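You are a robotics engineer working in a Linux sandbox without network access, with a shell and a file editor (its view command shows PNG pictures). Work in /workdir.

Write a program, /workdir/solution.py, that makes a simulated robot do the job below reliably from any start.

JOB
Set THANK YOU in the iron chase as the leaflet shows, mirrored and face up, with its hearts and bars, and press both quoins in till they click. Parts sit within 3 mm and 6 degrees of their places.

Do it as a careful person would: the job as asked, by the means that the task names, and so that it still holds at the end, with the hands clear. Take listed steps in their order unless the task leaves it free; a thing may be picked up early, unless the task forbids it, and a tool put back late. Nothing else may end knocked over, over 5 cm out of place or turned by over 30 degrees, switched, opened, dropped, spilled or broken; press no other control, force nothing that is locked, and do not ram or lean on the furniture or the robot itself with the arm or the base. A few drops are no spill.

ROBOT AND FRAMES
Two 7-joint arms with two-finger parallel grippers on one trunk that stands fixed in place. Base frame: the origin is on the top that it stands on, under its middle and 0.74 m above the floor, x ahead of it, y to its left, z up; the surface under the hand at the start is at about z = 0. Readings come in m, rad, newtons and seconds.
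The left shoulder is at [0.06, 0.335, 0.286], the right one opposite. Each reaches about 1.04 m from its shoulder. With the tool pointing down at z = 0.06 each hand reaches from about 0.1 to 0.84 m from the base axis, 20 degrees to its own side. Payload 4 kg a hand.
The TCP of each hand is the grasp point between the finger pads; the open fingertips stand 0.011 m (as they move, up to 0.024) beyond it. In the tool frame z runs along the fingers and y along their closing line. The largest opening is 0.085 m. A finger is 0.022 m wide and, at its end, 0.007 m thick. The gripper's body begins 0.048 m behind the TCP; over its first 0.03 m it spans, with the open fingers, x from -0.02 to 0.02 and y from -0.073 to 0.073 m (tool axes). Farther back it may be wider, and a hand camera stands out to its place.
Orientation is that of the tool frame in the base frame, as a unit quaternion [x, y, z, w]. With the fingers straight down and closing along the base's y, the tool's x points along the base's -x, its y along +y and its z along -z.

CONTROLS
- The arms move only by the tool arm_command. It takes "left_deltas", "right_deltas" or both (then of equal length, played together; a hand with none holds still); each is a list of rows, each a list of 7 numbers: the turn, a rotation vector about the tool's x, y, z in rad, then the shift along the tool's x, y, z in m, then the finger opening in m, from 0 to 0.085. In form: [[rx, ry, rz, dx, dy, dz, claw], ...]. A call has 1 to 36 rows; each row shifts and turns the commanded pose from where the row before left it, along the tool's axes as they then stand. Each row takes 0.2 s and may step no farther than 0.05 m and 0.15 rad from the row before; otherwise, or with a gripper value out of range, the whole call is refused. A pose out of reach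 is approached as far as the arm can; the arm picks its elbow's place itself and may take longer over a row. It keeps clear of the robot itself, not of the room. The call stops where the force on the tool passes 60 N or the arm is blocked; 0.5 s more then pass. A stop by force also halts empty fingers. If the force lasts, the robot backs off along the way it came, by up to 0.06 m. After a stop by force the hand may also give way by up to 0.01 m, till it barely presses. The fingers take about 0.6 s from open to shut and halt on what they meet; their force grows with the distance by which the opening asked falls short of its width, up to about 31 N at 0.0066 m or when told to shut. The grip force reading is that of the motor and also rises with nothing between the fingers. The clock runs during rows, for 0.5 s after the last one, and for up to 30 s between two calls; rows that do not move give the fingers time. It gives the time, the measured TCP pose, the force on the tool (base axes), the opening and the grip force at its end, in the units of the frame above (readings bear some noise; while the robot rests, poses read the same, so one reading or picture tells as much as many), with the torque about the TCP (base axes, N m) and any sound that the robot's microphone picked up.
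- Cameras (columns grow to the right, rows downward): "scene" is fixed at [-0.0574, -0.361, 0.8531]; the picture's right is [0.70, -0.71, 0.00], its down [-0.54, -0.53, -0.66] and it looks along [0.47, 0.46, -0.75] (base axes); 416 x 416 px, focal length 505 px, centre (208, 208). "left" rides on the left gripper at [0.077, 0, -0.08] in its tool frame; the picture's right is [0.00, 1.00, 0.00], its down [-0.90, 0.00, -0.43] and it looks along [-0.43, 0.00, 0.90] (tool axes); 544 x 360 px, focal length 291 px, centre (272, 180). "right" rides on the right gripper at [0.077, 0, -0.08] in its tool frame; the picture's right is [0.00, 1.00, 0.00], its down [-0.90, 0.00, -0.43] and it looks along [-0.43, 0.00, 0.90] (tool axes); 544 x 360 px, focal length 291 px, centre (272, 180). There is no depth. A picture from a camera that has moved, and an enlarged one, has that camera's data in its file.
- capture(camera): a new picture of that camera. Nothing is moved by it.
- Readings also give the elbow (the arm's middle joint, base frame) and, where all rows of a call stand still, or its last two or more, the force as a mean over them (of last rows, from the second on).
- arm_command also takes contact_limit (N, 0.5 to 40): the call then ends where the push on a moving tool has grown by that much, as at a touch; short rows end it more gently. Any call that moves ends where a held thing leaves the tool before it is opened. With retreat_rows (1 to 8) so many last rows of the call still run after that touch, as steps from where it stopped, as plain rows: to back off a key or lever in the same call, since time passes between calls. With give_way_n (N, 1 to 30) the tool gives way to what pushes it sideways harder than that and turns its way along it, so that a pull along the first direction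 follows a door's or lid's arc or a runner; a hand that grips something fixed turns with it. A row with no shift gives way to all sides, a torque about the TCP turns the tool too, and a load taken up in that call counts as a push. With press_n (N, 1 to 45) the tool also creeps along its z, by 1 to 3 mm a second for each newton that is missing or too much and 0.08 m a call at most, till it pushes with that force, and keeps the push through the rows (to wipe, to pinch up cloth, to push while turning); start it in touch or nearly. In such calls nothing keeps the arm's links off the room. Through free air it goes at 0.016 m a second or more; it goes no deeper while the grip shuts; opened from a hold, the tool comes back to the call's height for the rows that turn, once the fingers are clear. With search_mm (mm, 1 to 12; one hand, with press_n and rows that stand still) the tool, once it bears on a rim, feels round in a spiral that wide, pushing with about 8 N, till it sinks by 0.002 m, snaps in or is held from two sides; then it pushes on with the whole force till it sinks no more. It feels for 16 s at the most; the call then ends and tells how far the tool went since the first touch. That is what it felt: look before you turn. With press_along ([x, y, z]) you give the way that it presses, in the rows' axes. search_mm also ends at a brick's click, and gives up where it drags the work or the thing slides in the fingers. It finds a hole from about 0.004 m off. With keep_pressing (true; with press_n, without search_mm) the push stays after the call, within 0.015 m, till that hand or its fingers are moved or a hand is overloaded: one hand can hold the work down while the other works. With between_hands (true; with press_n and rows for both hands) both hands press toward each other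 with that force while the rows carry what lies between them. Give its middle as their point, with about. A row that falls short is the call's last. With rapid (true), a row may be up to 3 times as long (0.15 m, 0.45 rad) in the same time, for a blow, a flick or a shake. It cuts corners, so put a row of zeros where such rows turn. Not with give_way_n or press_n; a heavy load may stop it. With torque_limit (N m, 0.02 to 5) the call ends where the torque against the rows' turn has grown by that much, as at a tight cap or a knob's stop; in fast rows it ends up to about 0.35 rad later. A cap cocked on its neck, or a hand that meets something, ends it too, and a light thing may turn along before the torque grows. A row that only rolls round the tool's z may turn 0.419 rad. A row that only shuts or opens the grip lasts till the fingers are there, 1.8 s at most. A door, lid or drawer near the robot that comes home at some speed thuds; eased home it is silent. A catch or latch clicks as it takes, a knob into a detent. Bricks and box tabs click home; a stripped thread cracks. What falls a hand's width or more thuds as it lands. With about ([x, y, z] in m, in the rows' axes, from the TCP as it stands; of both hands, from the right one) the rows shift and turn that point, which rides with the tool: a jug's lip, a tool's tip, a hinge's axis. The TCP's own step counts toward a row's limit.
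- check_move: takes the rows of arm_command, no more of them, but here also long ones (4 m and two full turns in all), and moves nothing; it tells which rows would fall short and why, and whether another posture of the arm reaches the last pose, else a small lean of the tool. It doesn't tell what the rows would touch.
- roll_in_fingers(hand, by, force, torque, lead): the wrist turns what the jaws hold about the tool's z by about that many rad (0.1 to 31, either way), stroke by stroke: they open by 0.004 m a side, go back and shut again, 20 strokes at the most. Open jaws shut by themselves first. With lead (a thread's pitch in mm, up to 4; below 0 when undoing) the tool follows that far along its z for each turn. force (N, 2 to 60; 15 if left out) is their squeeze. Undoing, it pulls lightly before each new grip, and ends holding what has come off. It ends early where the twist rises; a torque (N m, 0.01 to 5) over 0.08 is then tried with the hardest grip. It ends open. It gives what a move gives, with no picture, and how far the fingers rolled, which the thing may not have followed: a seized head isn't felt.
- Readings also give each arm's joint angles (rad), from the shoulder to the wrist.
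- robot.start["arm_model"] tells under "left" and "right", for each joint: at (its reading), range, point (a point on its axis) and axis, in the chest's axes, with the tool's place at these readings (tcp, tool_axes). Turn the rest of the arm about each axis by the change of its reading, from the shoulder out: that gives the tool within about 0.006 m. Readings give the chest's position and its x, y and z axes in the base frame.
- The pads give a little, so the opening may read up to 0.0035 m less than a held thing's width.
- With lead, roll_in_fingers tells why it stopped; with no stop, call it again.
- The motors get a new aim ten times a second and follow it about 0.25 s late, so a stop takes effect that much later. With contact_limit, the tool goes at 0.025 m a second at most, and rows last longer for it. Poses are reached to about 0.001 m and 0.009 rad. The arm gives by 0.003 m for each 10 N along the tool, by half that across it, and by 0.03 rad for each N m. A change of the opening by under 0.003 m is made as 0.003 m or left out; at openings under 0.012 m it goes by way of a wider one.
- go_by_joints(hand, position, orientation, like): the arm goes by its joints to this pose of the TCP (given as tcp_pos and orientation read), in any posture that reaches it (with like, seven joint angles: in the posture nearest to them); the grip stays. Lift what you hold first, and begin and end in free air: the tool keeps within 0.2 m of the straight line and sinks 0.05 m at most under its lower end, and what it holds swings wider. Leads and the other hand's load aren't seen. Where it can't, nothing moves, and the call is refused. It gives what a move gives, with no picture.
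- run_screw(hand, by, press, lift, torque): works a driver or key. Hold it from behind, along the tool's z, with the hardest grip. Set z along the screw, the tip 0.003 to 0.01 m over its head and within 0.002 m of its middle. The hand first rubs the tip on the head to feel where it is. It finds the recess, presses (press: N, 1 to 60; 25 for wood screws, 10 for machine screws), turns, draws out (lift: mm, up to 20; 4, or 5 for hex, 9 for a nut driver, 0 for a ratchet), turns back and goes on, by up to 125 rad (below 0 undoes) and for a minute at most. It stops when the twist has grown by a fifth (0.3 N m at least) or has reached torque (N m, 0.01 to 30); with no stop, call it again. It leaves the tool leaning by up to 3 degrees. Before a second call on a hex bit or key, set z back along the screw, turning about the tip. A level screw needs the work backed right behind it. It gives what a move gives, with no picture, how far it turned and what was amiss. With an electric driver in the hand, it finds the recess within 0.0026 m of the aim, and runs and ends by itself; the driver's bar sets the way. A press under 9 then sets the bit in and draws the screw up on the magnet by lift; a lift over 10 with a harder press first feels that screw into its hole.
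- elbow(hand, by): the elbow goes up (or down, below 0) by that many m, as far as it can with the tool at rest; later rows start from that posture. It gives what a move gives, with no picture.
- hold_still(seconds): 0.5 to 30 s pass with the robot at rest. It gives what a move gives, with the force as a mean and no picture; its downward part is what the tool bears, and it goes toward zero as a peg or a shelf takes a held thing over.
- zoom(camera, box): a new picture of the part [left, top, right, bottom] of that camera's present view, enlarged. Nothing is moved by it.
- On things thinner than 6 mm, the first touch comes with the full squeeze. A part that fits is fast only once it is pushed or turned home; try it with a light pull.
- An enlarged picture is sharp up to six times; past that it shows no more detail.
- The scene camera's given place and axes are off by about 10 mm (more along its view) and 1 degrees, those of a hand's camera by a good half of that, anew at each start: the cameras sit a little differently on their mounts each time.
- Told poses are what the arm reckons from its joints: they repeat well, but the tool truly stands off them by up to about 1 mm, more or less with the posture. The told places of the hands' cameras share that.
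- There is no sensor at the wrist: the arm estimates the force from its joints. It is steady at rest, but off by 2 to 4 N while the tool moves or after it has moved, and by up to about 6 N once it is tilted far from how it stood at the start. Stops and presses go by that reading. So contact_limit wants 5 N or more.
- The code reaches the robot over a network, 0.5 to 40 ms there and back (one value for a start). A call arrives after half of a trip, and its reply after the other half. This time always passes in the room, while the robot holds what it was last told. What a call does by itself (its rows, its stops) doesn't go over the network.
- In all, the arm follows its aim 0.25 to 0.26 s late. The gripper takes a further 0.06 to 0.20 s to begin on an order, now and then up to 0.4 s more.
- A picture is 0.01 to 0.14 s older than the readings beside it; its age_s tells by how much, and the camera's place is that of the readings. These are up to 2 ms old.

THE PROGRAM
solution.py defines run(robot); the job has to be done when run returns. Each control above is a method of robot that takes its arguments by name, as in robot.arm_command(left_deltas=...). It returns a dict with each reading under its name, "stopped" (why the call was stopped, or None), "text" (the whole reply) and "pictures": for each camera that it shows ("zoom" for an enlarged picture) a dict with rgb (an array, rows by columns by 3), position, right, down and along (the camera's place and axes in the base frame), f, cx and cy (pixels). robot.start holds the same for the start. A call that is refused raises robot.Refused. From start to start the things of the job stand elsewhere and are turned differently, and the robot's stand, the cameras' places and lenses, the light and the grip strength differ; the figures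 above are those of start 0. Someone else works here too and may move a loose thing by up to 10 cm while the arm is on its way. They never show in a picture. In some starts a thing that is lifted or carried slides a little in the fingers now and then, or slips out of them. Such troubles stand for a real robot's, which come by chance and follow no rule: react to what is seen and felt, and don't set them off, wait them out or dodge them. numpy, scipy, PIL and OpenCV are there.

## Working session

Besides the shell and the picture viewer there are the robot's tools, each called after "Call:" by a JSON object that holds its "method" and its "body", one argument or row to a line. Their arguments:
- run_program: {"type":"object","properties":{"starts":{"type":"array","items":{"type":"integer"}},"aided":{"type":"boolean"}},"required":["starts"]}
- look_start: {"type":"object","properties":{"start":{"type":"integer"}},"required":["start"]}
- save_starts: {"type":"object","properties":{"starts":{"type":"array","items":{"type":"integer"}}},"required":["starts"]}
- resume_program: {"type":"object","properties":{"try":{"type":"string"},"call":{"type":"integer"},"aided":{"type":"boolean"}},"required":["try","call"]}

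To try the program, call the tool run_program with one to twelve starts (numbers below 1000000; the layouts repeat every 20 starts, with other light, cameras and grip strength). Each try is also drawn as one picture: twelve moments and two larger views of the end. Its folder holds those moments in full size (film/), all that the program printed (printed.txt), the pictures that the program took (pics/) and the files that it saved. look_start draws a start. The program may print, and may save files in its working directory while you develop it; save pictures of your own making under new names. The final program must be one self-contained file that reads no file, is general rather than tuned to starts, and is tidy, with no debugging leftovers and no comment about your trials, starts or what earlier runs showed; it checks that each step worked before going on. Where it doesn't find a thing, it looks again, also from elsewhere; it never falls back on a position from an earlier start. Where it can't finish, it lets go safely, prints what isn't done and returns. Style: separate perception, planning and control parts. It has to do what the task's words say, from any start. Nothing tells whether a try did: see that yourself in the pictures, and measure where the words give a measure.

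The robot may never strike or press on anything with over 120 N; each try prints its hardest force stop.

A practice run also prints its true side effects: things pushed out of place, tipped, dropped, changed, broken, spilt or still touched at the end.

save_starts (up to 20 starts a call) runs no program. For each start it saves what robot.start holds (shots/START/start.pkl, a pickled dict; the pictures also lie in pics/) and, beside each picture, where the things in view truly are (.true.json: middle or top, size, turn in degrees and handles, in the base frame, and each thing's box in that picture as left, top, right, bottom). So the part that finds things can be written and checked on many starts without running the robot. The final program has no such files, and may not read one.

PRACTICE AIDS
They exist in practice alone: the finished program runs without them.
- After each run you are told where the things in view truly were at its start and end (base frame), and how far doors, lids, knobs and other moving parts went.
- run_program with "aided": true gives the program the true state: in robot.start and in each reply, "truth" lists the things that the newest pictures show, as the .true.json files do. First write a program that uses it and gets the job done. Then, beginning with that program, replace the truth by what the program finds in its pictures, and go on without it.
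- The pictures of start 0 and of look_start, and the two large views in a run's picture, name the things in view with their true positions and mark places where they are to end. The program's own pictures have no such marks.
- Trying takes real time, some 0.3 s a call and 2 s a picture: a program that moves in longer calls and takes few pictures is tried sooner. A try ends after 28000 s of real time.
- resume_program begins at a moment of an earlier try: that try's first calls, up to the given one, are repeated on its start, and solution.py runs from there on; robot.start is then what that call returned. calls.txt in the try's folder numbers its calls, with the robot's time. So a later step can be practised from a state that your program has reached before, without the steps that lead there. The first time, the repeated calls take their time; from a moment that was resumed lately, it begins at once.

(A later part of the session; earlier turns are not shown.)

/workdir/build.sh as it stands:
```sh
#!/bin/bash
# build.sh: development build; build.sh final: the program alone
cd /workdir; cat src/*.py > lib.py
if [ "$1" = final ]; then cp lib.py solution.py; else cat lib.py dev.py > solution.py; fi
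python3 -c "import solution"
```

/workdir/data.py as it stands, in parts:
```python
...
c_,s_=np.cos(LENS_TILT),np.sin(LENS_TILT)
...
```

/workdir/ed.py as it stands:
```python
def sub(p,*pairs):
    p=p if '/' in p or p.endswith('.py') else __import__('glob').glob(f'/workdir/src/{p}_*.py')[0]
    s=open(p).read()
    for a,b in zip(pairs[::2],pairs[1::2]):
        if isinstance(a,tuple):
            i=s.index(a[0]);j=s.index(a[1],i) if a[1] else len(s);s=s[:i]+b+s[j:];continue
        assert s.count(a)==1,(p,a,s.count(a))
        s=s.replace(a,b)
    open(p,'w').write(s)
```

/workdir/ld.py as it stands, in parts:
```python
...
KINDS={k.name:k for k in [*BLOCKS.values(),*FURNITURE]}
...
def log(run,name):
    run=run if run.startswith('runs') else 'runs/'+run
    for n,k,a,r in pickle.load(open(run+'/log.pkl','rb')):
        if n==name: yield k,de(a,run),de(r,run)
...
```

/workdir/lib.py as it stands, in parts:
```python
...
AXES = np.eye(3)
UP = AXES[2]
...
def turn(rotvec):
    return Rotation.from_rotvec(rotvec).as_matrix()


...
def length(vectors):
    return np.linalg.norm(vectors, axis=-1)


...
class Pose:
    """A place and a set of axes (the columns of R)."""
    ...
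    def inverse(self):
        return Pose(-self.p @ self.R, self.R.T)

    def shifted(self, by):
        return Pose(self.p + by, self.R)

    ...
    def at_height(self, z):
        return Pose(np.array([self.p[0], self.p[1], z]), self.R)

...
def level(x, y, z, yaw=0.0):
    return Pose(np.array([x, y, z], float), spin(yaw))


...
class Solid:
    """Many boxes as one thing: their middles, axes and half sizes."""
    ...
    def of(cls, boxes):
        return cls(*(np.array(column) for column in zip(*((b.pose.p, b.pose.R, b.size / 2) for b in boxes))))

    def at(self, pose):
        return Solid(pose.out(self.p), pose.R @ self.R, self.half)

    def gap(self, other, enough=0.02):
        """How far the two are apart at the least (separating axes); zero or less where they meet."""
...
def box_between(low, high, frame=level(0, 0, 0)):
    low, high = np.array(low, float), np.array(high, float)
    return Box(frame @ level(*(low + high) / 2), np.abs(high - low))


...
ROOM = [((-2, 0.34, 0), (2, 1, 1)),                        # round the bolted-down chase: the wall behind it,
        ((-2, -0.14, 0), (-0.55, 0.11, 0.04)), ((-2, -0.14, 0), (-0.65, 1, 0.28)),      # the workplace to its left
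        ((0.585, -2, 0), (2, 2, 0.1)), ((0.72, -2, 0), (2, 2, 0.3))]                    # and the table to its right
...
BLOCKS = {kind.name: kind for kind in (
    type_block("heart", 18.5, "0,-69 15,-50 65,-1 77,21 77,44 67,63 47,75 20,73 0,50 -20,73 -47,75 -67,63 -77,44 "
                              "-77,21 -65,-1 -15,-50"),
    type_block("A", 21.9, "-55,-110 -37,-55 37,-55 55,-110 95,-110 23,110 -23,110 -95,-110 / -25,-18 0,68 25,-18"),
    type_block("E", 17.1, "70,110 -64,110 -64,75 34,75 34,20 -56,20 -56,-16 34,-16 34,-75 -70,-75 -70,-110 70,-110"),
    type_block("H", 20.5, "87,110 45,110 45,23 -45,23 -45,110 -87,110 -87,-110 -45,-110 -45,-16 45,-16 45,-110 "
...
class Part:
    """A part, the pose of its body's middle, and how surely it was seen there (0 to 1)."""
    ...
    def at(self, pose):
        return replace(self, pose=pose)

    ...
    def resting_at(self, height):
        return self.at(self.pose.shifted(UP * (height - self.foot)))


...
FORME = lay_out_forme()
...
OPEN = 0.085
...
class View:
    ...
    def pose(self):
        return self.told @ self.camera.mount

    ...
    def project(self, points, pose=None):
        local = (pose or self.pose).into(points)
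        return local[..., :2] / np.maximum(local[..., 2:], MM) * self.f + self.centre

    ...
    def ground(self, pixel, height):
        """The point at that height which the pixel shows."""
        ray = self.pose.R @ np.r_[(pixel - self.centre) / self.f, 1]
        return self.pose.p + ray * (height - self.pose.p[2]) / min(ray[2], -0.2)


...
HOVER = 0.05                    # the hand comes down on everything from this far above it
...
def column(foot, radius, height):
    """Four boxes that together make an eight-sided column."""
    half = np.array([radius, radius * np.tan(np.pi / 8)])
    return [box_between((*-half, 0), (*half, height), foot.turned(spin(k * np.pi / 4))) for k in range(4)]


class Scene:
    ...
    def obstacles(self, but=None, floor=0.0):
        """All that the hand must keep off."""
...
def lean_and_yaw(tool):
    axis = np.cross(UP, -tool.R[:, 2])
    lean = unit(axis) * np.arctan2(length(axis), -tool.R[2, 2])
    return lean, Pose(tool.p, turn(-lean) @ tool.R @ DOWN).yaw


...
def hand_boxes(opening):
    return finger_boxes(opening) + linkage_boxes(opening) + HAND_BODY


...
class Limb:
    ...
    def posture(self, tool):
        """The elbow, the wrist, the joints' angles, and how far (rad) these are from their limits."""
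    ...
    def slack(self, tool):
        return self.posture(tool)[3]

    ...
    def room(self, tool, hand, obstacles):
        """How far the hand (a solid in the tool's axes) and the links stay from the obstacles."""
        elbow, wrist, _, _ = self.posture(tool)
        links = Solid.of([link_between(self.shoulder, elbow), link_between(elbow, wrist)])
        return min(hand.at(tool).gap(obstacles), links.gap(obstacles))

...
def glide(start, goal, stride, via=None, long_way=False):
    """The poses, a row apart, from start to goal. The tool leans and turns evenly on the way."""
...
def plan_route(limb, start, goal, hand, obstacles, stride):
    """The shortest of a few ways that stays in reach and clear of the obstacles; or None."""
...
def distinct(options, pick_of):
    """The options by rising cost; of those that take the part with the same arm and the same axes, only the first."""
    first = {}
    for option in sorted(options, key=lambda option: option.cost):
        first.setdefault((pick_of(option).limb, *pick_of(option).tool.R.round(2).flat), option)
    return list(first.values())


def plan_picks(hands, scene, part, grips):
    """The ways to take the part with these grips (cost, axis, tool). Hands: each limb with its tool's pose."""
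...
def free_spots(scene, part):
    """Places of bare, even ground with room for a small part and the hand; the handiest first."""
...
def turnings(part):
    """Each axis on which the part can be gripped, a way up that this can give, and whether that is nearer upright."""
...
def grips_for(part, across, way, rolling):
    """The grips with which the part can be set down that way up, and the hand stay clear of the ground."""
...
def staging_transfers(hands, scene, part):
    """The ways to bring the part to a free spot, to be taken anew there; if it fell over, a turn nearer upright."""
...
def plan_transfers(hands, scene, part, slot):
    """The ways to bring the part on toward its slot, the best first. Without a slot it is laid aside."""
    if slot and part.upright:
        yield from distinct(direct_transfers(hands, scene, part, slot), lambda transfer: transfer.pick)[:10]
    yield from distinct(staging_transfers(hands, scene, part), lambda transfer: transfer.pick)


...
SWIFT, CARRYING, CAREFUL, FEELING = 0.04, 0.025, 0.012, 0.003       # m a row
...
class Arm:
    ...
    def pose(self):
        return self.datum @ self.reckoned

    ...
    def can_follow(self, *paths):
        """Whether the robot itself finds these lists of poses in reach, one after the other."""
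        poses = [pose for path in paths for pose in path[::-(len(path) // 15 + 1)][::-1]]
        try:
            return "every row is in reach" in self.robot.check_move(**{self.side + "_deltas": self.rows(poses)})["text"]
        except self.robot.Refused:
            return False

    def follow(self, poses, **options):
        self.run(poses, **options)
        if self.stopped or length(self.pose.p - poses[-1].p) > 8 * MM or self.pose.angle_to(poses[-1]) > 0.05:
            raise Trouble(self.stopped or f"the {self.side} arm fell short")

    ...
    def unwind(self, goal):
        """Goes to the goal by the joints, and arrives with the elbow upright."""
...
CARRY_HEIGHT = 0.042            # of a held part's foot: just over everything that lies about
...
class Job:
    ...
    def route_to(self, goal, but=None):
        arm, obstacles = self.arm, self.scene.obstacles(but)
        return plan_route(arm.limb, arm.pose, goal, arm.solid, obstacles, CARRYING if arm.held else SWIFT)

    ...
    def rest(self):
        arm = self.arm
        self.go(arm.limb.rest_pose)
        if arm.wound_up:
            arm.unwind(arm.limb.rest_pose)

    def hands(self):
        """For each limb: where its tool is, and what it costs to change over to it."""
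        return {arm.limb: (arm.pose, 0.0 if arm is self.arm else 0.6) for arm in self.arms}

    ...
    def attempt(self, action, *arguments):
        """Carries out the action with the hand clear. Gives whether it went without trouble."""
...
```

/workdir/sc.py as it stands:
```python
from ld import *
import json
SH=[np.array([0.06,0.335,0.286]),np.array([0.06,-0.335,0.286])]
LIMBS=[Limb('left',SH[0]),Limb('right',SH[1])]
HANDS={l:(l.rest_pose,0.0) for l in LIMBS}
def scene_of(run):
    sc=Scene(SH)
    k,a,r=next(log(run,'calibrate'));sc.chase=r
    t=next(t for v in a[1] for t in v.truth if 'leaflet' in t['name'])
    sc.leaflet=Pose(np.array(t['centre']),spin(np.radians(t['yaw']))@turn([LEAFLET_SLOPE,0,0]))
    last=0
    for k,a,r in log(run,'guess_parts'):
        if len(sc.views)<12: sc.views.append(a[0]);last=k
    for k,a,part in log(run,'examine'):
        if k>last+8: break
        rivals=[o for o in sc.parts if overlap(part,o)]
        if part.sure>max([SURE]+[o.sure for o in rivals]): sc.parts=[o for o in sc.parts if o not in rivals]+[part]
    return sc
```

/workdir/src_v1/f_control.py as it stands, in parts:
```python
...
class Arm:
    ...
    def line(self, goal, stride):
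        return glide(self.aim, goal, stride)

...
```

View /workdir/v/m.png

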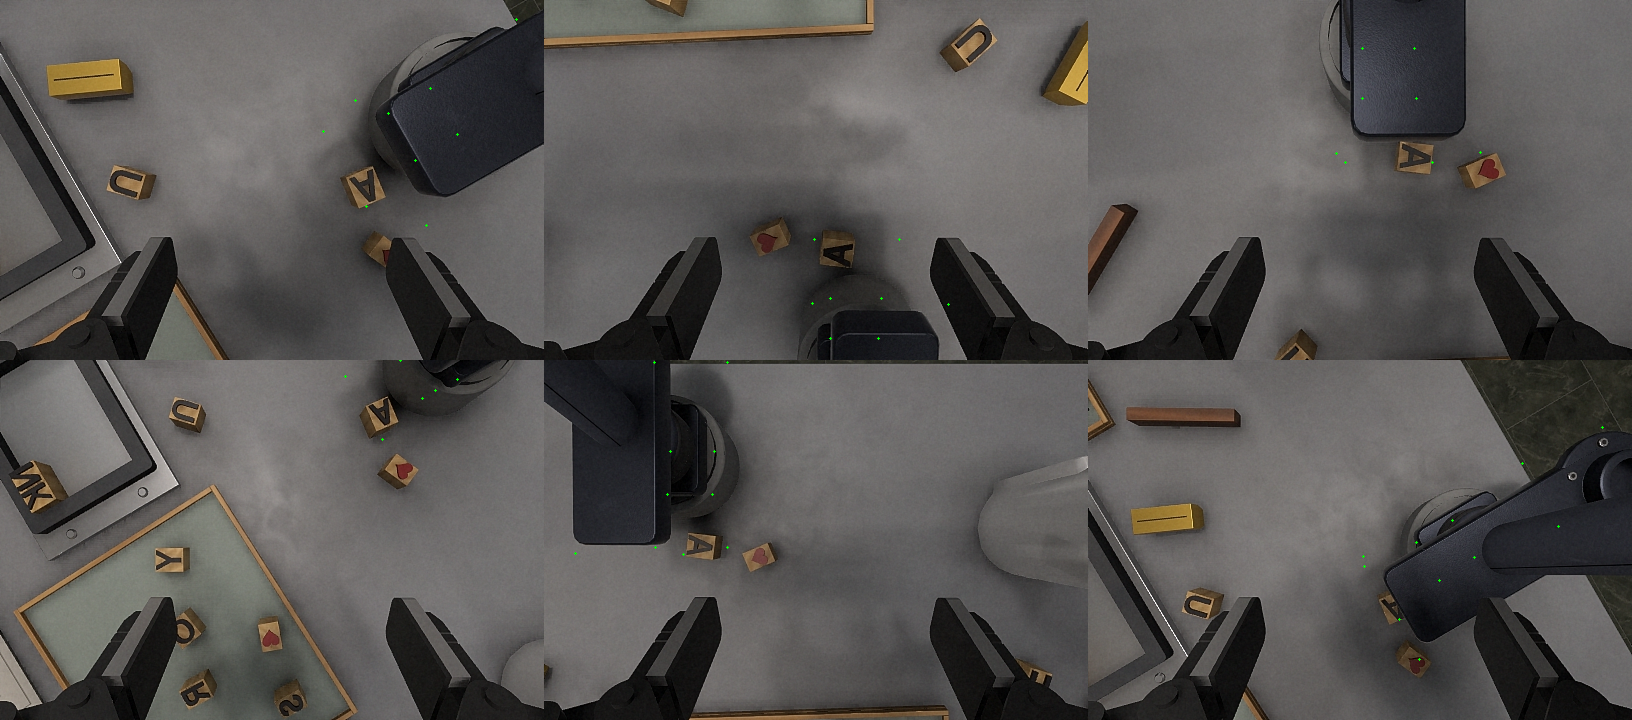

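View /workdir/runs/031_start31/film.png

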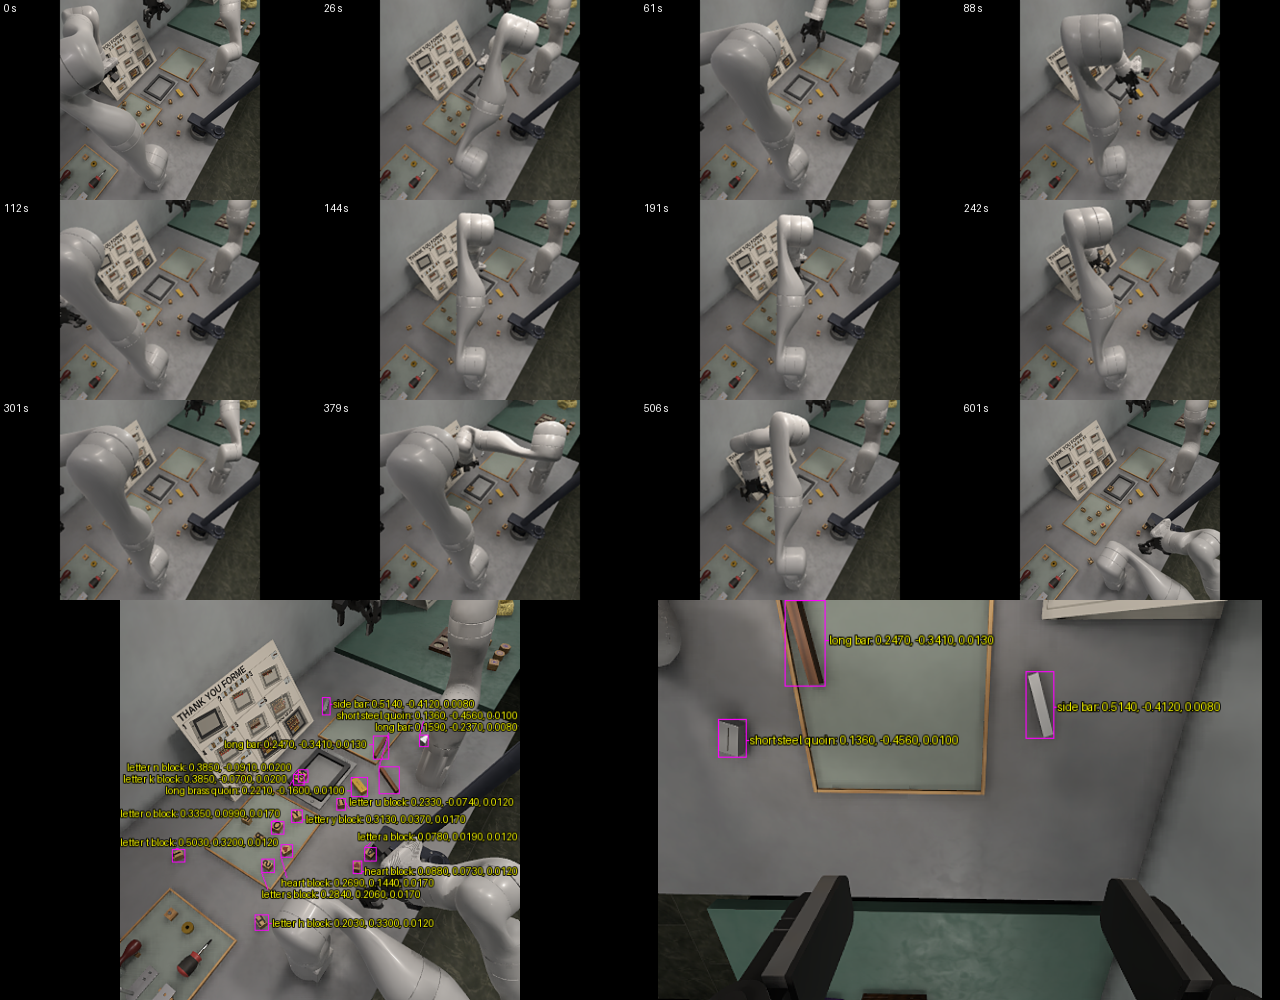

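```bash
cd /workdir && cat > s39.py <<'EOF'
from ld import *
import sys
run='031_start31'
V={k:a[0] for k,a,r in log(run,'guess_parts') if k in (181,184,187,221,225,228,405)}
boxes=eval(sys.argv[1])
def wire(v,im,b,z,off,col):
    C=b.corners
    for i in range(8):
        for j in range(i):
            if bin(i^j).count('1')==1:
                a,c=((v.project(C[m])-off)*z for m in (i,j));cv2.line(im,tuple(a.round().astype(int).tolist()),tuple(c.round().astype(int).tolist()),col,1)
ims=[]
for k in (181,184,187,221,225,405):
    v=V[k];c=v.project(np.array([0.05,0.0,0.05]));off=np.clip(c-[90,80],0,[544-180,360-160]).round()
    x,y=off.astype(int)
    im=cv2.resize(v.raw[y:y+160,x:x+180,::-1],None,fx=3,fy=3,interpolation=cv2.INTER_CUBIC)
    im=(255*(im/255.)**0.55).astype(np.uint8)
    for b in boxes: wire(v,im,box_between(*b),3,off,(0,255,0))
    t=np.linspace(0,6.28,60)
    for r,h in eval(sys.argv[2]):
        for p in (v.project(np.c_[r*np.cos(t),r*np.sin(t),0*t+h])-off)*3: cv2.circle(im,tuple(p.round().astype(int).tolist()),1,(0,0,255),-1)
    ims.append(im)
cv2.imwrite('v/m.png',np.vstack([np.hstack(ims[:3]),np.hstack(ims[3:])]))
EOF
OMP_NUM_THREADS=1 python s39.py "[((-0.1,-0.036,0.07),(0.082,0.036,0.095))]" "[(0.06,0)]"
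```

```text
(no output)
```

View /workdir/v/m.png

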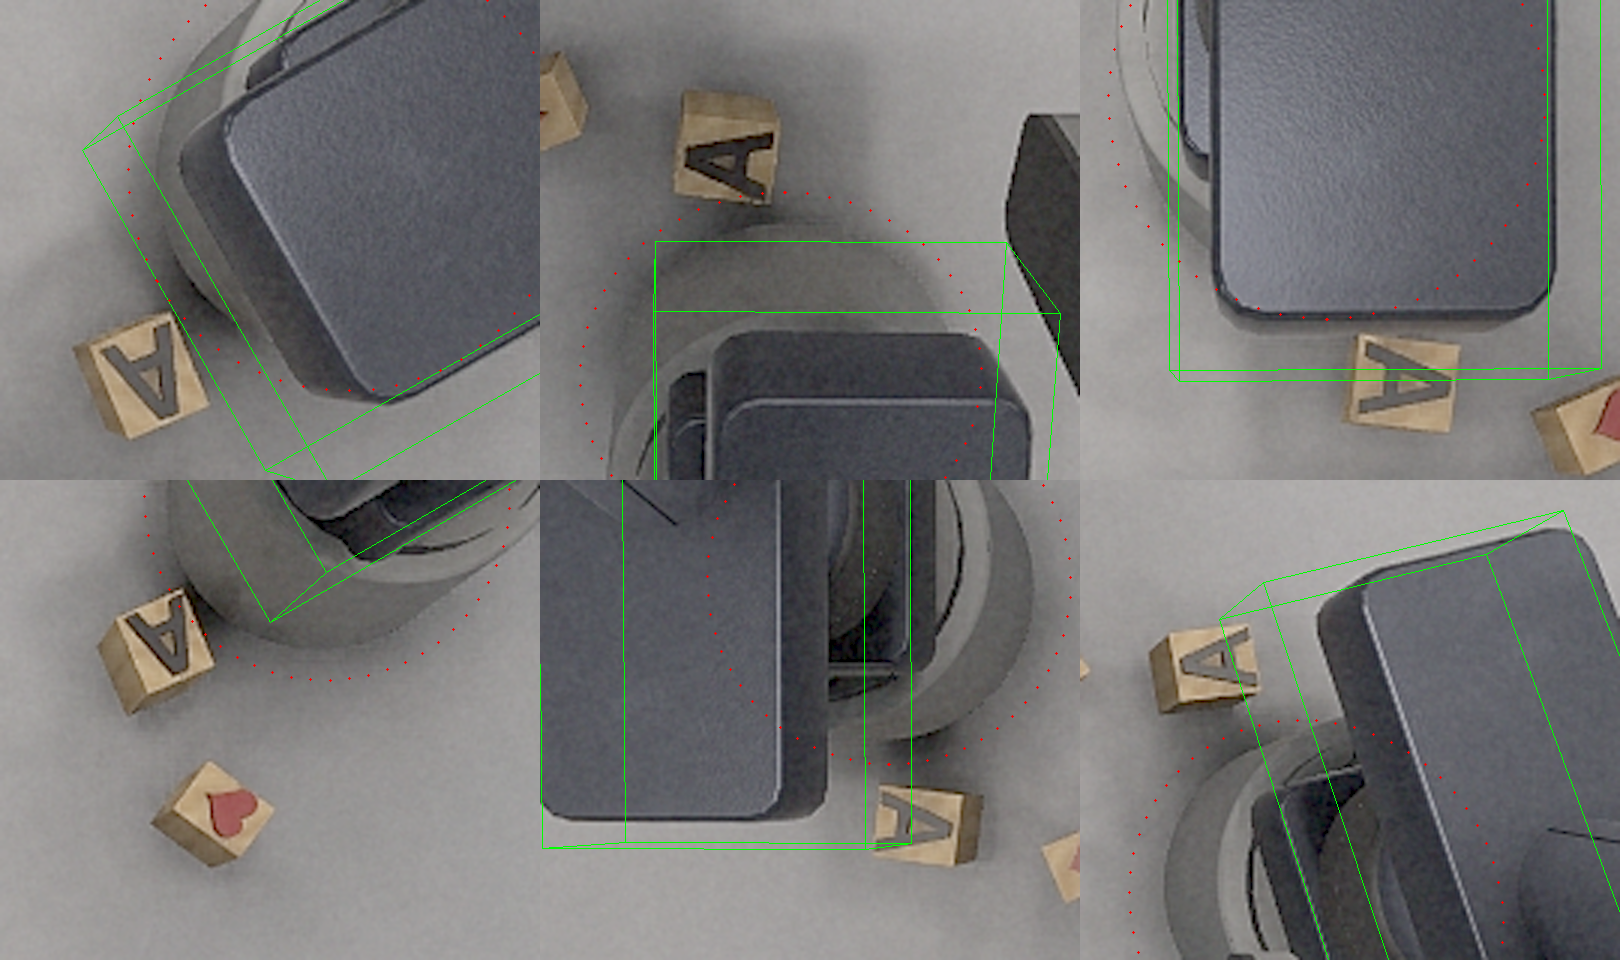

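```bash
cd /workdir && cat > s40.py <<'EOF'
from ld import *
run='031_start31'
V={k:a[0] for k,a,r in log(run,'guess_parts') if k in (181,184,187,221,225,228,405)}
order=(181,184,187,221,225,405)
def ray(k,X,Y):
    i=order.index(k);v=V[k];c=v.project(np.array([0.05,0.0,0.05]));off=np.clip(c-[90,80],0,[544-180,360-160]).round()
    px=np.array([X-540*(i%3),Y-480*(i//3)])/3+off
    return v,px
for name,obs in dict(front_top=[(187,1380,313),(225,660,817),(184,860,400),(181,295,268),(405,1440,553)],left_top=[(187,1555,150),(225,778,700),(184,712,450),(405,1410,740),(181,480,358)],right_top=[(187,1218,150),(184,1030,440),(181,350,45),(405,1612,600)],front_bot=[(184,860,331),(181,240,290)],left_bot=[(225,828,700),(405,1352,720)]).items():
    print(name)
    for z in (0.07,0.075,0.08,0.085,0.09,0.095,0.1,0.105,0.11):
        P=np.array([ray(*o)[0].ground(ray(*o)[1],z) for o in obs])
        print('  ',z,(P[:,0 if 'front' in name else 1]*1e3).round(1))
EOF
OMP_NUM_THREADS=1 python s40.py
```

```text
front_top
   0.07 [69.  75.8 46.1 57.6 85.2]
   0.075 [69.7 75.6 49.8 59.8 84. ]
   0.08 [70.5 75.5 53.6 62.1 82.7]
   0.085 [71.2 75.3 57.3 64.4 81.5]
   0.09 [72.  75.2 61.1 66.7 80.2]
   0.095 [72.7 75.  64.8 69.  79. ]
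   0.1 [73.5 74.9 68.5 71.3 77.8]
   0.105 [74.2 74.7 72.3 73.6 76.5]
   0.11 [75.  74.6 76.  75.9 75.3]
left_top
   0.07 [37.5  2.7 23.9 -0.9 37.7]
   0.075 [35.7  5.5 24.2  2.4 35.9]
   0.08 [33.9  8.3 24.5  5.7 34.2]
   0.085 [32.1 11.1 24.7  9.  32.4]
   0.09 [30.3 14.  25.  12.3 30.6]
   0.095 [28.5 16.8 25.3 15.6 28.8]
   0.1 [26.6 19.6 25.5 18.9 27.1]
   0.105 [24.8 22.4 25.8 22.2 25.3]
   0.11 [23.  25.2 26.1 25.5 23.5]
right_top
   0.07 [-28.2 -43.8 -27.6 -62.9]
   0.075 [-28.1 -41.5 -27.5 -58.2]
   0.08 [-28.  -39.3 -27.4 -53.4]
   0.085 [-27.9 -37.  -27.2 -48.7]
   0.09 [-27.8 -34.7 -27.1 -44. ]
   0.095 [-27.7 -32.4 -26.9 -39.2]
   0.1 [-27.6 -30.1 -26.8 -34.5]
   0.105 [-27.4 -27.8 -26.6 -29.7]
   0.11 [-27.3 -25.5 -26.5 -25. ]
front_bot
   0.07 [62.  68.9]
   0.075 [65.3 70.9]
   0.08 [68.6 72.8]
   0.085 [71.8 74.8]
   0.09 [75.1 76.8]
   0.095 [78.3 78.7]
   0.1 [81.6 80.7]
   0.105 [84.9 82.7]
   0.11 [88.1 84.6]
left_bot
   0.07 [15.2 11.5]
   0.075 [17.8 14.5]
   0.08 [20.3 17.6]
   0.085 [22.8 20.6]
   0.09 [25.3 23.6]
   0.095 [27.9 26.6]
   0.1 [30.4 29.6]
   0.105 [32.9 32.6]
   0.11 [35.5 35.6]
```

```bash
cd /workdir && cat > s41.py <<'EOF'
from sc import *
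run='031_start31'
sc=scene_of(run)
np.set_printoptions(precision=2,suppress=True)
for k,a,r in log(run,'guess_parts'):
    if k<380: continue
    t=a[0].tool;l=LIMBS[0];hand=Solid.of(hand_boxes(OPEN))
    print(k,t.p,lean_and_yaw(t),np.array(l.posture(t)[2]),l.slack(t),l.room(t,hand,sc.obstacles()))
    print(bool(plan_route(l,t,l.rest_pose,hand,sc.obstacles(),SWIFT)))
for lw in (False,True):
  for p in glide(t,l.rest_pose,SWIFT,None,lw)[::2]: print(p.p,round(l.slack(p),2),round(l.room(p,hand,sc.obstacles()),3),np.array(l.posture(p)[2]))
  print()
EOF
OMP_NUM_THREADS=1 python s41.py
```

```text
385 [0.27 0.23 0.18] (array([-0.31,  0.31,  0.  ]), 0.7960501139963221) [0.02 0.23 0.   2.17 0.   1.08 2.55] 0.18247146228005268 0.02
True
389 [0.19 0.06 0.18] (array([ 0.12, -0.44,  0.  ]), -2.8636040433152647) [ 1.58  0.24  0.    2.16  0.    0.94 -2.23] 0.19481513100216646 0.02
True
405 [0.01 0.14 0.17] (array([-0.14, -0.58,  0.  ]), 2.9001563043333762) [ 2.54  0.23  0.    2.34  0.    1.05 -2.66] 0.10778888035945755 0.02
False
[0.04 0.16 0.19] 0.02 0.02 [ 2.5   0.1   0.    2.43  0.    1.05 -2.51]
[0.1  0.21 0.21] -0.28 0.02 [ 2.36 -0.23  0.    2.54  0.    1.13 -2.08]
[0.16 0.25 0.23] -0.62 0.02 [ 1.78 -0.57  0.    2.54  0.    1.19 -1.23]
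[0.22 0.29 0.25] -0.61 0.02 [ 0.33 -0.56  0.    2.44  0.    0.97  0.56]
[0.28 0.33 0.27] -0.39 0.02 [-0.07 -0.34  0.    2.25  0.    1.02  1.2 ]
[0.34 0.37 0.3 ] -0.17 0.02 [-0.19 -0.12  0.    2.02  0.    1.13  1.5 ]
[0.4  0.41 0.32] 0.03 0.02 [-0.25  0.08  0.    1.74  0.    1.28  1.73]

[0.02 0.15 0.18] 0.02 0.02 [ 2.53  0.18  0.    2.38  0.    1.05 -2.78]
[0.05 0.17 0.19] -0.19 0.02 [ 2.5   0.08  0.    2.44  0.    1.05 -2.99]
[0.07 0.18 0.2 ] -0.29 0.02 [ 2.46 -0.04  0.    2.49  0.    1.07  3.09]
[0.09 0.2  0.2 ] -0.22 0.019 [ 2.39 -0.17  0.    2.53  0.    1.11  2.92]
[0.11 0.21 0.21] -0.35 0.016 [ 2.3  -0.3   0.    2.55  0.    1.16  2.79]
[0.14 0.23 0.22] -0.49 0.019 [ 2.14 -0.44  0.    2.56  0.    1.2   2.72]
[0.16 0.25 0.23] -0.61 0.02 [ 1.83 -0.56  0.    2.55  0.    1.19  2.79]
[0.18 0.26 0.24] -0.68 0.02 [ 1.26 -0.63  0.    2.52  0.    1.08  3.12]
[0.2  0.28 0.25] -0.66 0.02 [ 0.63 -0.61  0.    2.48  0.    0.98 -2.72]
[0.23 0.29 0.25] -0.59 0.02 [ 0.26 -0.54  0.    2.42  0.    0.97 -2.56]
[0.25 0.31 0.26] -0.51 0.02 [ 0.07 -0.46  0.    2.36  0.    0.99 -2.61]
[0.27 0.32 0.27] -0.42 0.02 [-0.04 -0.37  0.    2.28  0.    1.01 -2.76]
[0.29 0.34 0.28] -0.34 0.02 [-0.11 -0.29  0.    2.2   0.    1.04 -2.96]
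[0.32 0.36 0.29] -0.3 0.02 [-0.16 -0.2   0.    2.11  0.    1.08  3.1 ]
[0.34 0.37 0.3 ] -0.18 0.02 [-0.19 -0.13  0.    2.02  0.    1.13  2.85]
[0.36 0.39 0.3 ] -0.1 0.02 [-0.22 -0.05  0.    1.92  0.    1.18  2.61]
[0.38 0.4  0.31] -0.02 0.02 [-0.24  0.03  0.    1.82  0.    1.24  2.35]
[0.41 0.42 0.32] 0.05 0.02 [-0.25  0.1   0.    1.7   0.    1.31  2.09]
[0.43 0.44 0.33] 0.13 0.02 [-0.26  0.18  0.    1.58  0.    1.38  1.83]
```

```bash
cd /workdir && grep -h ' q \[' runs/0{29,30,31}*/printed.txt | sed -e 's/.* q \[ *//' | awk '{print $1}' | sort -n | awk '{a[NR]=$1} END{for(i=1;i<=6;i++) printf a[i]" "; print "..."; for(i=NR-25;i<=NR;i++) printf a[i]" "; print NR}'
python - <<'EOF'
from ed import sub
sub('e',
('        self.robot = [box_between((-0.022','        self.chase = self.leaflet = None'),
'''        post = box_between((-0.022, -0.022, 0), (0.022, 0.022, 0.9), Pose(AXES[0] * 0.008, turn([0, -0.15, 0])))
        bracket = box_between((-0.1, -0.028, 0.087), (0.078, 0.028, 0.113))
        self.robot = [post, bracket, *column(level(0, 0, 0), 0.052, 0.087),
                      *(box for shoulder in shoulders for box in column(level(*shoulder[:2], 0), 0.052, 0.2))]
''',
('        slack = min(stoop - 0.05','    def slack(self, tool)'),
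'''        bearing = np.arctan2(ahead[1], ahead[0])
        slack = min(2.0 - abs(bearing), stoop - 0.05, flex - 0.45, 2.45 - flex, 2.05 - bend,
                    hinge @ np.cross(UP, ahead) - 0.08, 2.8 - abs(twist))
        return elbow, wrist, [-self.outward * bearing, stoop, 0.0, flex, 0.0, bend, -self.outward * twist], slack

''')
sub('g',
('    def rest(self):','    def hands(self)'),
'''    def rest(self):
        """Takes the working arm out of the way; by its joints where no other way is found."""
        arm = self.arm
        path = self.route_to(arm.limb.rest_pose)
        direct = path and arm.can_follow(path)
        arm.follow(path if direct else glide(arm.pose, arm.pose.at_height(max(arm.pose.p[2], 0.15)), CAREFUL))
        if not direct or arm.wound_up:
            arm.unwind(arm.limb.rest_pose)

''',
'''                self.attempt(step[1], step[0])
''','''                if not self.attempt(step[1], step[0]) and tries[step] % 2 == 0:
                    self.attempt(self.rest)
''')
EOF
./build.sh; cat > s42.py <<'EOF'
# map of places from which an upright part can't be fetched
from sc import *
import sys,time
run=sys.argv[1];kind=KINDS[sys.argv[2]];step=float(sys.argv[3])
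sc=scene_of(run);sc.parts=[];rng=np.random.default_rng(0)
slot=next(s for s in FORME if s.kind is kind)
def way(part):
    for n,plan in enumerate(plan_transfers(HANDS,sc,part,slot)):
        limb,tool=plan.pick.limb,plan.pick.tool
        held = part.at(tool.inverse() @ part.pose)
        lifted, over = (part.at(pose).resting_at(CARRY_HEIGHT).pose @ held.pose.inverse() for pose in (part.pose, plan.target))
        loaded = Solid.of([*hand_boxes(round(plan.pick.width, 3)), held.box])
        if plan_route(limb,limb.rest_pose,tool.shifted(UP*HOVER),Solid.of(hand_boxes(OPEN)),sc.obstacles(),SWIFT) and plan_route(limb,lifted,over,loaded,sc.obstacles(part),SWIFT):
            return '.' if plan.final else 's'
        if n>5: return 'R'
    return 'X'
xs=eval(sys.argv[4]);ys=eval(sys.argv[5])
print('chase',sc.chase.p.round(2),'y',ys[0],ys[-1])
for x in xs:
    row=''
    for y in ys:
        p=Part(kind,level(x,y,kind.size[2]/2,rng.uniform(0,6.28)))
        sc.parts=[]
        if Solid.of([p.box]).gap(sc.obstacles(None,-0.05))<0.003: row+='#';continue
        sc.parts=[p];row+=way(p)
    print('%5.2f'%x,row,flush=True)
EOF
export OMP_NUM_THREADS=1; timeout 560 python s42.py 031_start31 A 0.03 "np.arange(0.16,-0.08,-0.03)" "np.arange(0.48,-0.1,-0.03)" > v/map1.txt 2>&1 & 
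timeout 560 python s42.py 031_start27 A 0.03 "np.arange(0.73,0.52,-0.04)" "np.arange(0.42,-0.62,-0.05)" > v/map2.txt 2>&1; wait; cat v/map1.txt v/map2.txt
```

```text
-1.2 -1.2 -1.1 -1.1 -1.1 -1.1 ...
1.6 1.6 1.6 1.6 1.6 1.6 1.6 1.6 1.7 1.7 1.7 1.7 1.7 1.7 1.7 1.7 1.7 1.7 1.7 1.7 1.7 1.7 1.8 1.8 1.9 2. 880
chase [ 0.35 -0.13  0.01] y 0.48 -0.09000000000000052
 0.16 X..Xs.s.............
 0.13 XssRX#.........s....
 0.10 XXX####ss...........
 0.07 XXX#####.....sss#s..
 0.04 XXX#####.....s####s.
 0.01 XXXX###ss....s#####s
-0.02 XXXXXXXX....sR#####s
-0.05 XXXXXXX..s....X###Xs
chase [ 0.4  -0.08  0.01] y 0.42 -0.5799999999999998
 0.73 #####################
 0.69 .ss..X##########s.s.s
 0.65 .....s##########.....
 0.61 ......##########s....
 0.57 ......##########.....
 0.53 .....................
```

```bash
cd /workdir && cat > s43.py <<'EOF'
from sc import *
import sys,time
np.set_printoptions(precision=2,suppress=True)
sc=scene_of('031_start31');sc.parts=[];kind=BLOCKS['A']
for x,y,yaw in ((0.16,0.39,0.3),(0.13,0.48,0.2),(0.10,0.45,0.9),(0.07,0.42,0.5),(0.04,0.45,0.1),(0.13,0.36,0.0)):
    p=Part(kind,level(x,y,kind.size[2]/2,yaw));sc.parts=[p]
    print(x,y,'spots',[(s.p[:2]*100).round().tolist() for s in islice(free_spots(sc,p),8)])
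    for across,way,rolling in turnings(p):
        G=grips_for(p,across,way,rolling)
        picks=distinct(plan_picks(HANDS,sc,p,G),lambda k:k)
        print('  ',across,len(G),[(k.limb.side[0],round(np.degrees(length(lean_and_yaw(k.tool)[0]))),round(k.cost,1)) for k in picks])
        if not picks:
            best=max(G,key=lambda g:min(LIMBS[0].slack(g[2]),LIMBS[0].slack(g[2].shifted(UP*HOVER))))[2]
            print('     best',np.degrees(length(lean_and_yaw(best)[0])).round(),LIMBS[0].slack(best),np.array(LIMBS[0].posture(best)[2]),LIMBS[0].room(best,Solid.of(hand_boxes(0.035)),sc.obstacles(p)))
    t=time.time();T=list(staging_transfers(HANDS,sc,p));print('  staging',len(T),time.time()-t)
EOF
OMP_NUM_THREADS=1 python s43.py
```

```text
0.16 0.39 spots [[18.0, -9.0], [39.0, 6.0], [18.0, -3.0], [18.0, 3.0], [15.0, -15.0], [18.0, 9.0], [18.0, 15.0], [33.0, -33.0]]
   0 380 [('l', 50, np.float64(3.1))]
   1 380 []
     best 50.0 0.3570652209438152 [-0.36  0.92  0.    2.09  0.    1.    0.01] -0.035482804690806564
  staging 16 1.8611023426055908
0.13 0.48 spots [[18.0, -9.0], [39.0, 6.0], [18.0, -3.0], [18.0, 3.0], [15.0, -15.0], [18.0, 9.0], [18.0, 15.0], [36.0, 21.0]]
   0 380 [('l', 30, np.float64(2.1)), ('l', 40, np.float64(2.3)), ('l', 50, np.float64(2.9))]
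   1 380 []
     best 50.0 0.3802364933437232 [-0.54  0.92  0.    2.07  0.    1.01  0.06] -0.06116235164711237
  staging 76 1.5749742984771729
0.1 0.45 spots [[18.0, -9.0], [18.0, -3.0], [39.0, 6.0], [18.0, 3.0], [15.0, -15.0], [18.0, 9.0], [18.0, 15.0], [33.0, -33.0]]
   0 380 [('r', 30, np.float64(4.0)), ('r', 40, np.float64(4.1)), ('r', 50, np.float64(4.2)), ('r', 30, np.float64(4.3)), ('r', 40, np.float64(4.4)), ('r', 50, np.float64(4.4)), ('r', 60, np.float64(4.9))]
   1 380 []
     best 50.0 0.3721020860428541 [-1.01  0.92  0.    2.08  0.    1.01  0.02] -0.10431406269266752
  staging 106 1.8237528800964355
0.07 0.42 spots [[18.0, -9.0], [18.0, -3.0], [39.0, 6.0], [18.0, 3.0], [15.0, -15.0], [18.0, 9.0], [18.0, 15.0], [33.0, -33.0]]
   0 380 [('l', 40, np.float64(2.7)), ('l', 50, np.float64(3.2))]
   1 380 []
     best 50.0 0.17941457718532305 [-0.72  0.91  0.    2.27  0.    0.83 -0.01] -0.07828813788373157
  staging 43 1.898808479309082
0.04 0.45 spots [[18.0, -9.0], [18.0, -3.0], [39.0, 6.0], [18.0, 3.0], [15.0, -15.0], [18.0, 9.0], [18.0, 15.0], [33.0, -33.0]]
   0 380 [('l', 40, np.float64(2.4)), ('l', 30, np.float64(2.5)), ('l', 50, np.float64(2.9))]
   1 380 []
     best 50.0 0.05292537491996541 [-0.53  0.93  0.    2.4   0.    0.71 -0.12] -0.02406901713639409
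  staging 71 1.2120134830474854
0.13 0.36 spots [[18.0, -9.0], [18.0, -3.0], [39.0, 6.0], [18.0, 3.0], [15.0, -15.0], [18.0, 9.0], [18.0, 15.0], [33.0, -33.0]]
   0 380 [('l', 50, np.float64(4.8))]
   1 380 [('l', 50, np.float64(2.9)), ('l', 40, np.float64(2.9))]
  staging 57 1.7911479473114014
```

```bash
cd /workdir && cat > s43.py <<'EOF'
from sc import *
import sys,time
np.set_printoptions(precision=2,suppress=True)
sc=scene_of('031_start31');sc.parts=[];kind=BLOCKS['A'];slot=FORME[2]
for x,y,yaw in ((0.16,0.39,0.3),(0.13,0.48,0.2),(0.10,0.45,0.9),(0.07,0.42,0.5),(0.04,0.45,0.1),(0.13,0.36,0.0),(0.13,0.39,1.0)):
    part=Part(kind,level(x,y,kind.size[2]/2,yaw));sc.parts=[part];print(x,y)
    for plan in islice(plan_transfers(HANDS,sc,part,slot),4):
        limb,tool=plan.pick.limb,plan.pick.tool
        held = part.at(tool.inverse() @ part.pose)
        lifted, over = (part.at(pose).resting_at(CARRY_HEIGHT).pose @ held.pose.inverse() for pose in (part.pose, plan.target))
        loaded = Solid.of([*hand_boxes(round(plan.pick.width, 3)), held.box])
        print('  ',limb.side,plan.final,plan.target.p,bool(plan_route(limb,limb.rest_pose,tool.shifted(UP*HOVER),Solid.of(hand_boxes(OPEN)),sc.obstacles(),SWIFT)),bool(plan_route(limb,lifted,over,loaded,sc.obstacles(part),SWIFT)),np.array(limb.posture(tool)[2]),np.array(limb.posture(over)[2]))
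EOF
OMP_NUM_THREADS=1 python s43.py
```

```text
0.16 0.39
   left False [0.39 0.06 0.01] False False [-1.49  0.92  0.    2.33  0.    0.77  0.06] [ 0.18  0.95  0.    1.59  0.    1.28 -0.51]
0.13 0.48
   left False [ 0.18 -0.09  0.01] False False [-1.45  0.68  0.    2.31  0.    0.67 -0.08] [ 0.98  0.8   0.    1.61  0.    1.1  -0.67]
   left False [ 0.18 -0.09  0.01] False False [-1.49  0.8   0.    2.17  0.    0.87 -0.06] [ 0.9   0.91  0.    1.5   0.    1.26 -0.58]
   left False [0.39 0.06 0.01] False False [-1.52  0.93  0.    2.02  0.    1.06 -0.05] [ 0.18  0.95  0.    1.59  0.    1.28 -0.51]
0.1 0.45
   right False [0.39 0.06 0.01] False True [1.33 1.29 0.   0.6  0.   1.08 1.37] [0.55 0.83 0.   1.55 0.   0.99 2.21]
   right False [ 0.18 -0.09  0.01] False True [ 1.33  1.29  0.    0.6   0.    1.08 -1.78] [ 0.99  0.69  0.    1.89  0.    1.08 -0.12]
   right False [0.39 0.06 0.01] False True [1.26 1.27 0.   0.76 0.   1.   1.62] [0.47 0.9  0.   1.51 0.   1.12 2.36]
   right False [ 0.18 -0.09  0.01] False False [ 1.26  1.27  0.    0.76  0.    1.   -1.52] [ 0.97  0.82  0.    1.74  0.    1.28 -0.11]
0.07 0.42
   left False [ 0.18 -0.09  0.01] False False [-1.9   0.78  0.    2.38  0.    0.67  0.01] [ 0.9   0.91  0.    1.5   0.    1.26 -0.58]
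   left False [0.39 0.06 0.01] False False [-1.92  0.91  0.    2.24  0.    0.86  0.  ] [ 0.18  0.95  0.    1.59  0.    1.28 -0.51]
0.04 0.45
   left False [ 0.18 -0.09  0.01] False False [-1.7   0.79  0.    2.25  0.    0.8   0.  ] [ 0.9   0.91  0.    1.5   0.    1.26 -0.58]
   left False [ 0.18 -0.09  0.01] False False [-1.7   0.67  0.    2.38  0.    0.61  0.  ] [ 0.97  0.81  0.    1.59  0.    1.11 -0.67]
   left False [0.39 0.06 0.01] False False [-1.69  0.92  0.    2.1   0.    0.99  0.  ] [ 0.18  0.95  0.    1.59  0.    1.28 -0.51]
0.13 0.36
   left False [ 0.18 -0.09  0.01] True True [-0.09  0.78  0.    2.38  0.    0.68 -0.  ] [ 0.9   0.91  0.    1.49  0.    1.27 -0.58]
   left False [0.39 0.06 0.01] True True [-0.08  0.91  0.    2.25  0.    0.85 -0.  ] [ 0.18  0.95  0.    1.59  0.    1.28 -0.51]
   left False [0.39 0.06 0.01] False False [-1.33  0.92  0.    2.34  0.    0.76  0.04] [ 0.17  0.96  0.    1.57  0.    1.3  -0.51]
0.13 0.39
   right False [ 0.18 -0.09  0.01] False True [ 1.18  1.2   0.    0.93  0.    1.04 -1.31] [ 0.97  0.82  0.    1.74  0.    1.28 -0.11]
   right False [0.39 0.06 0.01] False True [1.18 1.2  0.   0.93 0.   1.04 1.84] [0.47 0.9  0.   1.51 0.   1.12 2.36]
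   right False [0.39 0.06 0.01] False True [1.24 1.17 0.   0.88 0.   1.04 1.63] [0.54 0.83 0.   1.54 0.   1.   2.22]
   right False [ 0.18 -0.09  0.01] False True [ 1.24  1.17  0.    0.88  0.    1.04 -1.51] [ 0.99  0.7   0.    1.86  0.    1.1  -0.12]
```

```bash
cd /workdir && cat > s44.py <<'EOF'
# share of moved parts that can't be fetched, over all layouts
from sc import *
import sys,time
np.set_printoptions(precision=2,suppress=True)
runs=[os.path.basename(r) for r in sorted(glob.glob('runs/030_start2*')+glob.glob('runs/031*'))+['runs/029_start19']][int(sys.argv[1])::2]
rng=np.random.default_rng(int(sys.argv[1]));tot=hard=0;bad=[]
def way(sc,part,slot):
    n=-1
    for n,plan in enumerate(plan_transfers(HANDS,sc,part,slot)):
        limb,tool=plan.pick.limb,plan.pick.tool
        held = part.at(tool.inverse() @ part.pose)
        lifted, over = (part.at(pose).resting_at(CARRY_HEIGHT).pose @ held.pose.inverse() for pose in (part.pose, plan.target))
        loaded = Solid.of([*hand_boxes(round(plan.pick.width, 3)), held.box])
        if plan_route(limb,limb.rest_pose,tool.shifted(UP*HOVER),Solid.of(hand_boxes(OPEN)),sc.obstacles(),SWIFT) and plan_route(limb,lifted,over,loaded,sc.obstacles(part),SWIFT):
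            return None
        if n>8: break
    return 'route' if n>=0 else 'noplan'
for run in runs:
    sc=scene_of(run);parts=list(sc.parts)
    for p in parts:
        slot=next((s for s in FORME if s.kind is p.kind),None)
        if not slot: continue
        for _ in range(5):
            a,d=rng.uniform(0,6.28),rng.uniform(0.03,0.1)
            q=p.at(level(*p.pose.p+d*np.array([np.cos(a),np.sin(a),0]),p.pose.yaw)).resting_at(0.0)
            sc.parts=[o for o in parts if o is not p]
            if Solid.of([q.box]).gap(sc.obstacles(None,-0.05))<0.008 or q.pose.p[0]<-0.05: continue
            tot+=1
            if min(length(q.pose.p[:2]-s[:2]) for s in SH)>0.17 and length(q.pose.p[:2])>0.13 and Solid.of([q.box]).gap(Solid.of([sc.leaflet_box,*(box_between(*b,sc.chase.at_height(0)) for b in ROOM)]),0.1)>0.05: continue
            hard+=1;sc.parts.append(q);w=way(sc,q,slot)
            if w: bad.append((run,q.kind.name,q.pose.p,q.pose.yaw));print(run,q.kind.name,q.pose.p[:2],round(q.pose.yaw,2),w,'chase',sc.chase.p[:2],flush=True)
print(tot,hard,len(bad));pickle.dump(bad,open(f'v/bad{sys.argv[1]}.pkl','wb'))
EOF
export OMP_NUM_THREADS=1; timeout 570 python s44.py 0 > v/map1.txt 2>&1 & 
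timeout 570 python s44.py 1 > v/map2.txt 2>&1; wait; cat v/map1.txt v/map2.txt
```

```text
030_start24 K [0.7  0.28] 1.86 noplan chase [0.4  0.02]
030_start24 K [0.69 0.29] 1.86 route chase [0.4  0.02]
030_start24 K [0.71 0.29] 1.86 noplan chase [0.4  0.02]
Traceback (most recent call last):
  File "/workdir/s44.py", line 27, in <module>
    if Solid.of([q.box]).gap(sc.obstacles(None,-0.05))<0.008 or q.pose.p[0]<-0.05: continue
                             ~~~~~~~~~~~~^^^^^^^^^^^^
  File "/workdir/lib.py", line 1033, in obstacles
    boxes += [self.leaflet_box.grown(8 * MM), *self.iron]
                                               ^^^^^^^^^
  File "/workdir/lib.py", line 1021, in iron
    walls = [box_between((*side * low, 0), (*side * outer, WALL_HEIGHT), self.chase) for side in (-1, 1)
             ~~~~~~~~~~~^^^^^^^^^^^^^^^^^^^^^^^^^^^^^^^^^^^^^^^^^^^^^^^^^^^^^^^^^^^^
  File "/workdir/lib.py", line 153, in box_between
    return Box(frame @ level(*(low + high) / 2), np.abs(high - low))
               ~~~~~~^~~~~~~~~~~~~~~~~~~~~~~~~~
TypeError: unsupported operand type(s) for @: 'NoneType' and 'Pose'
031_start29 U [0.55 0.24] -1.26 noplan chase [ 0.25 -0.03]
525 103 1
```

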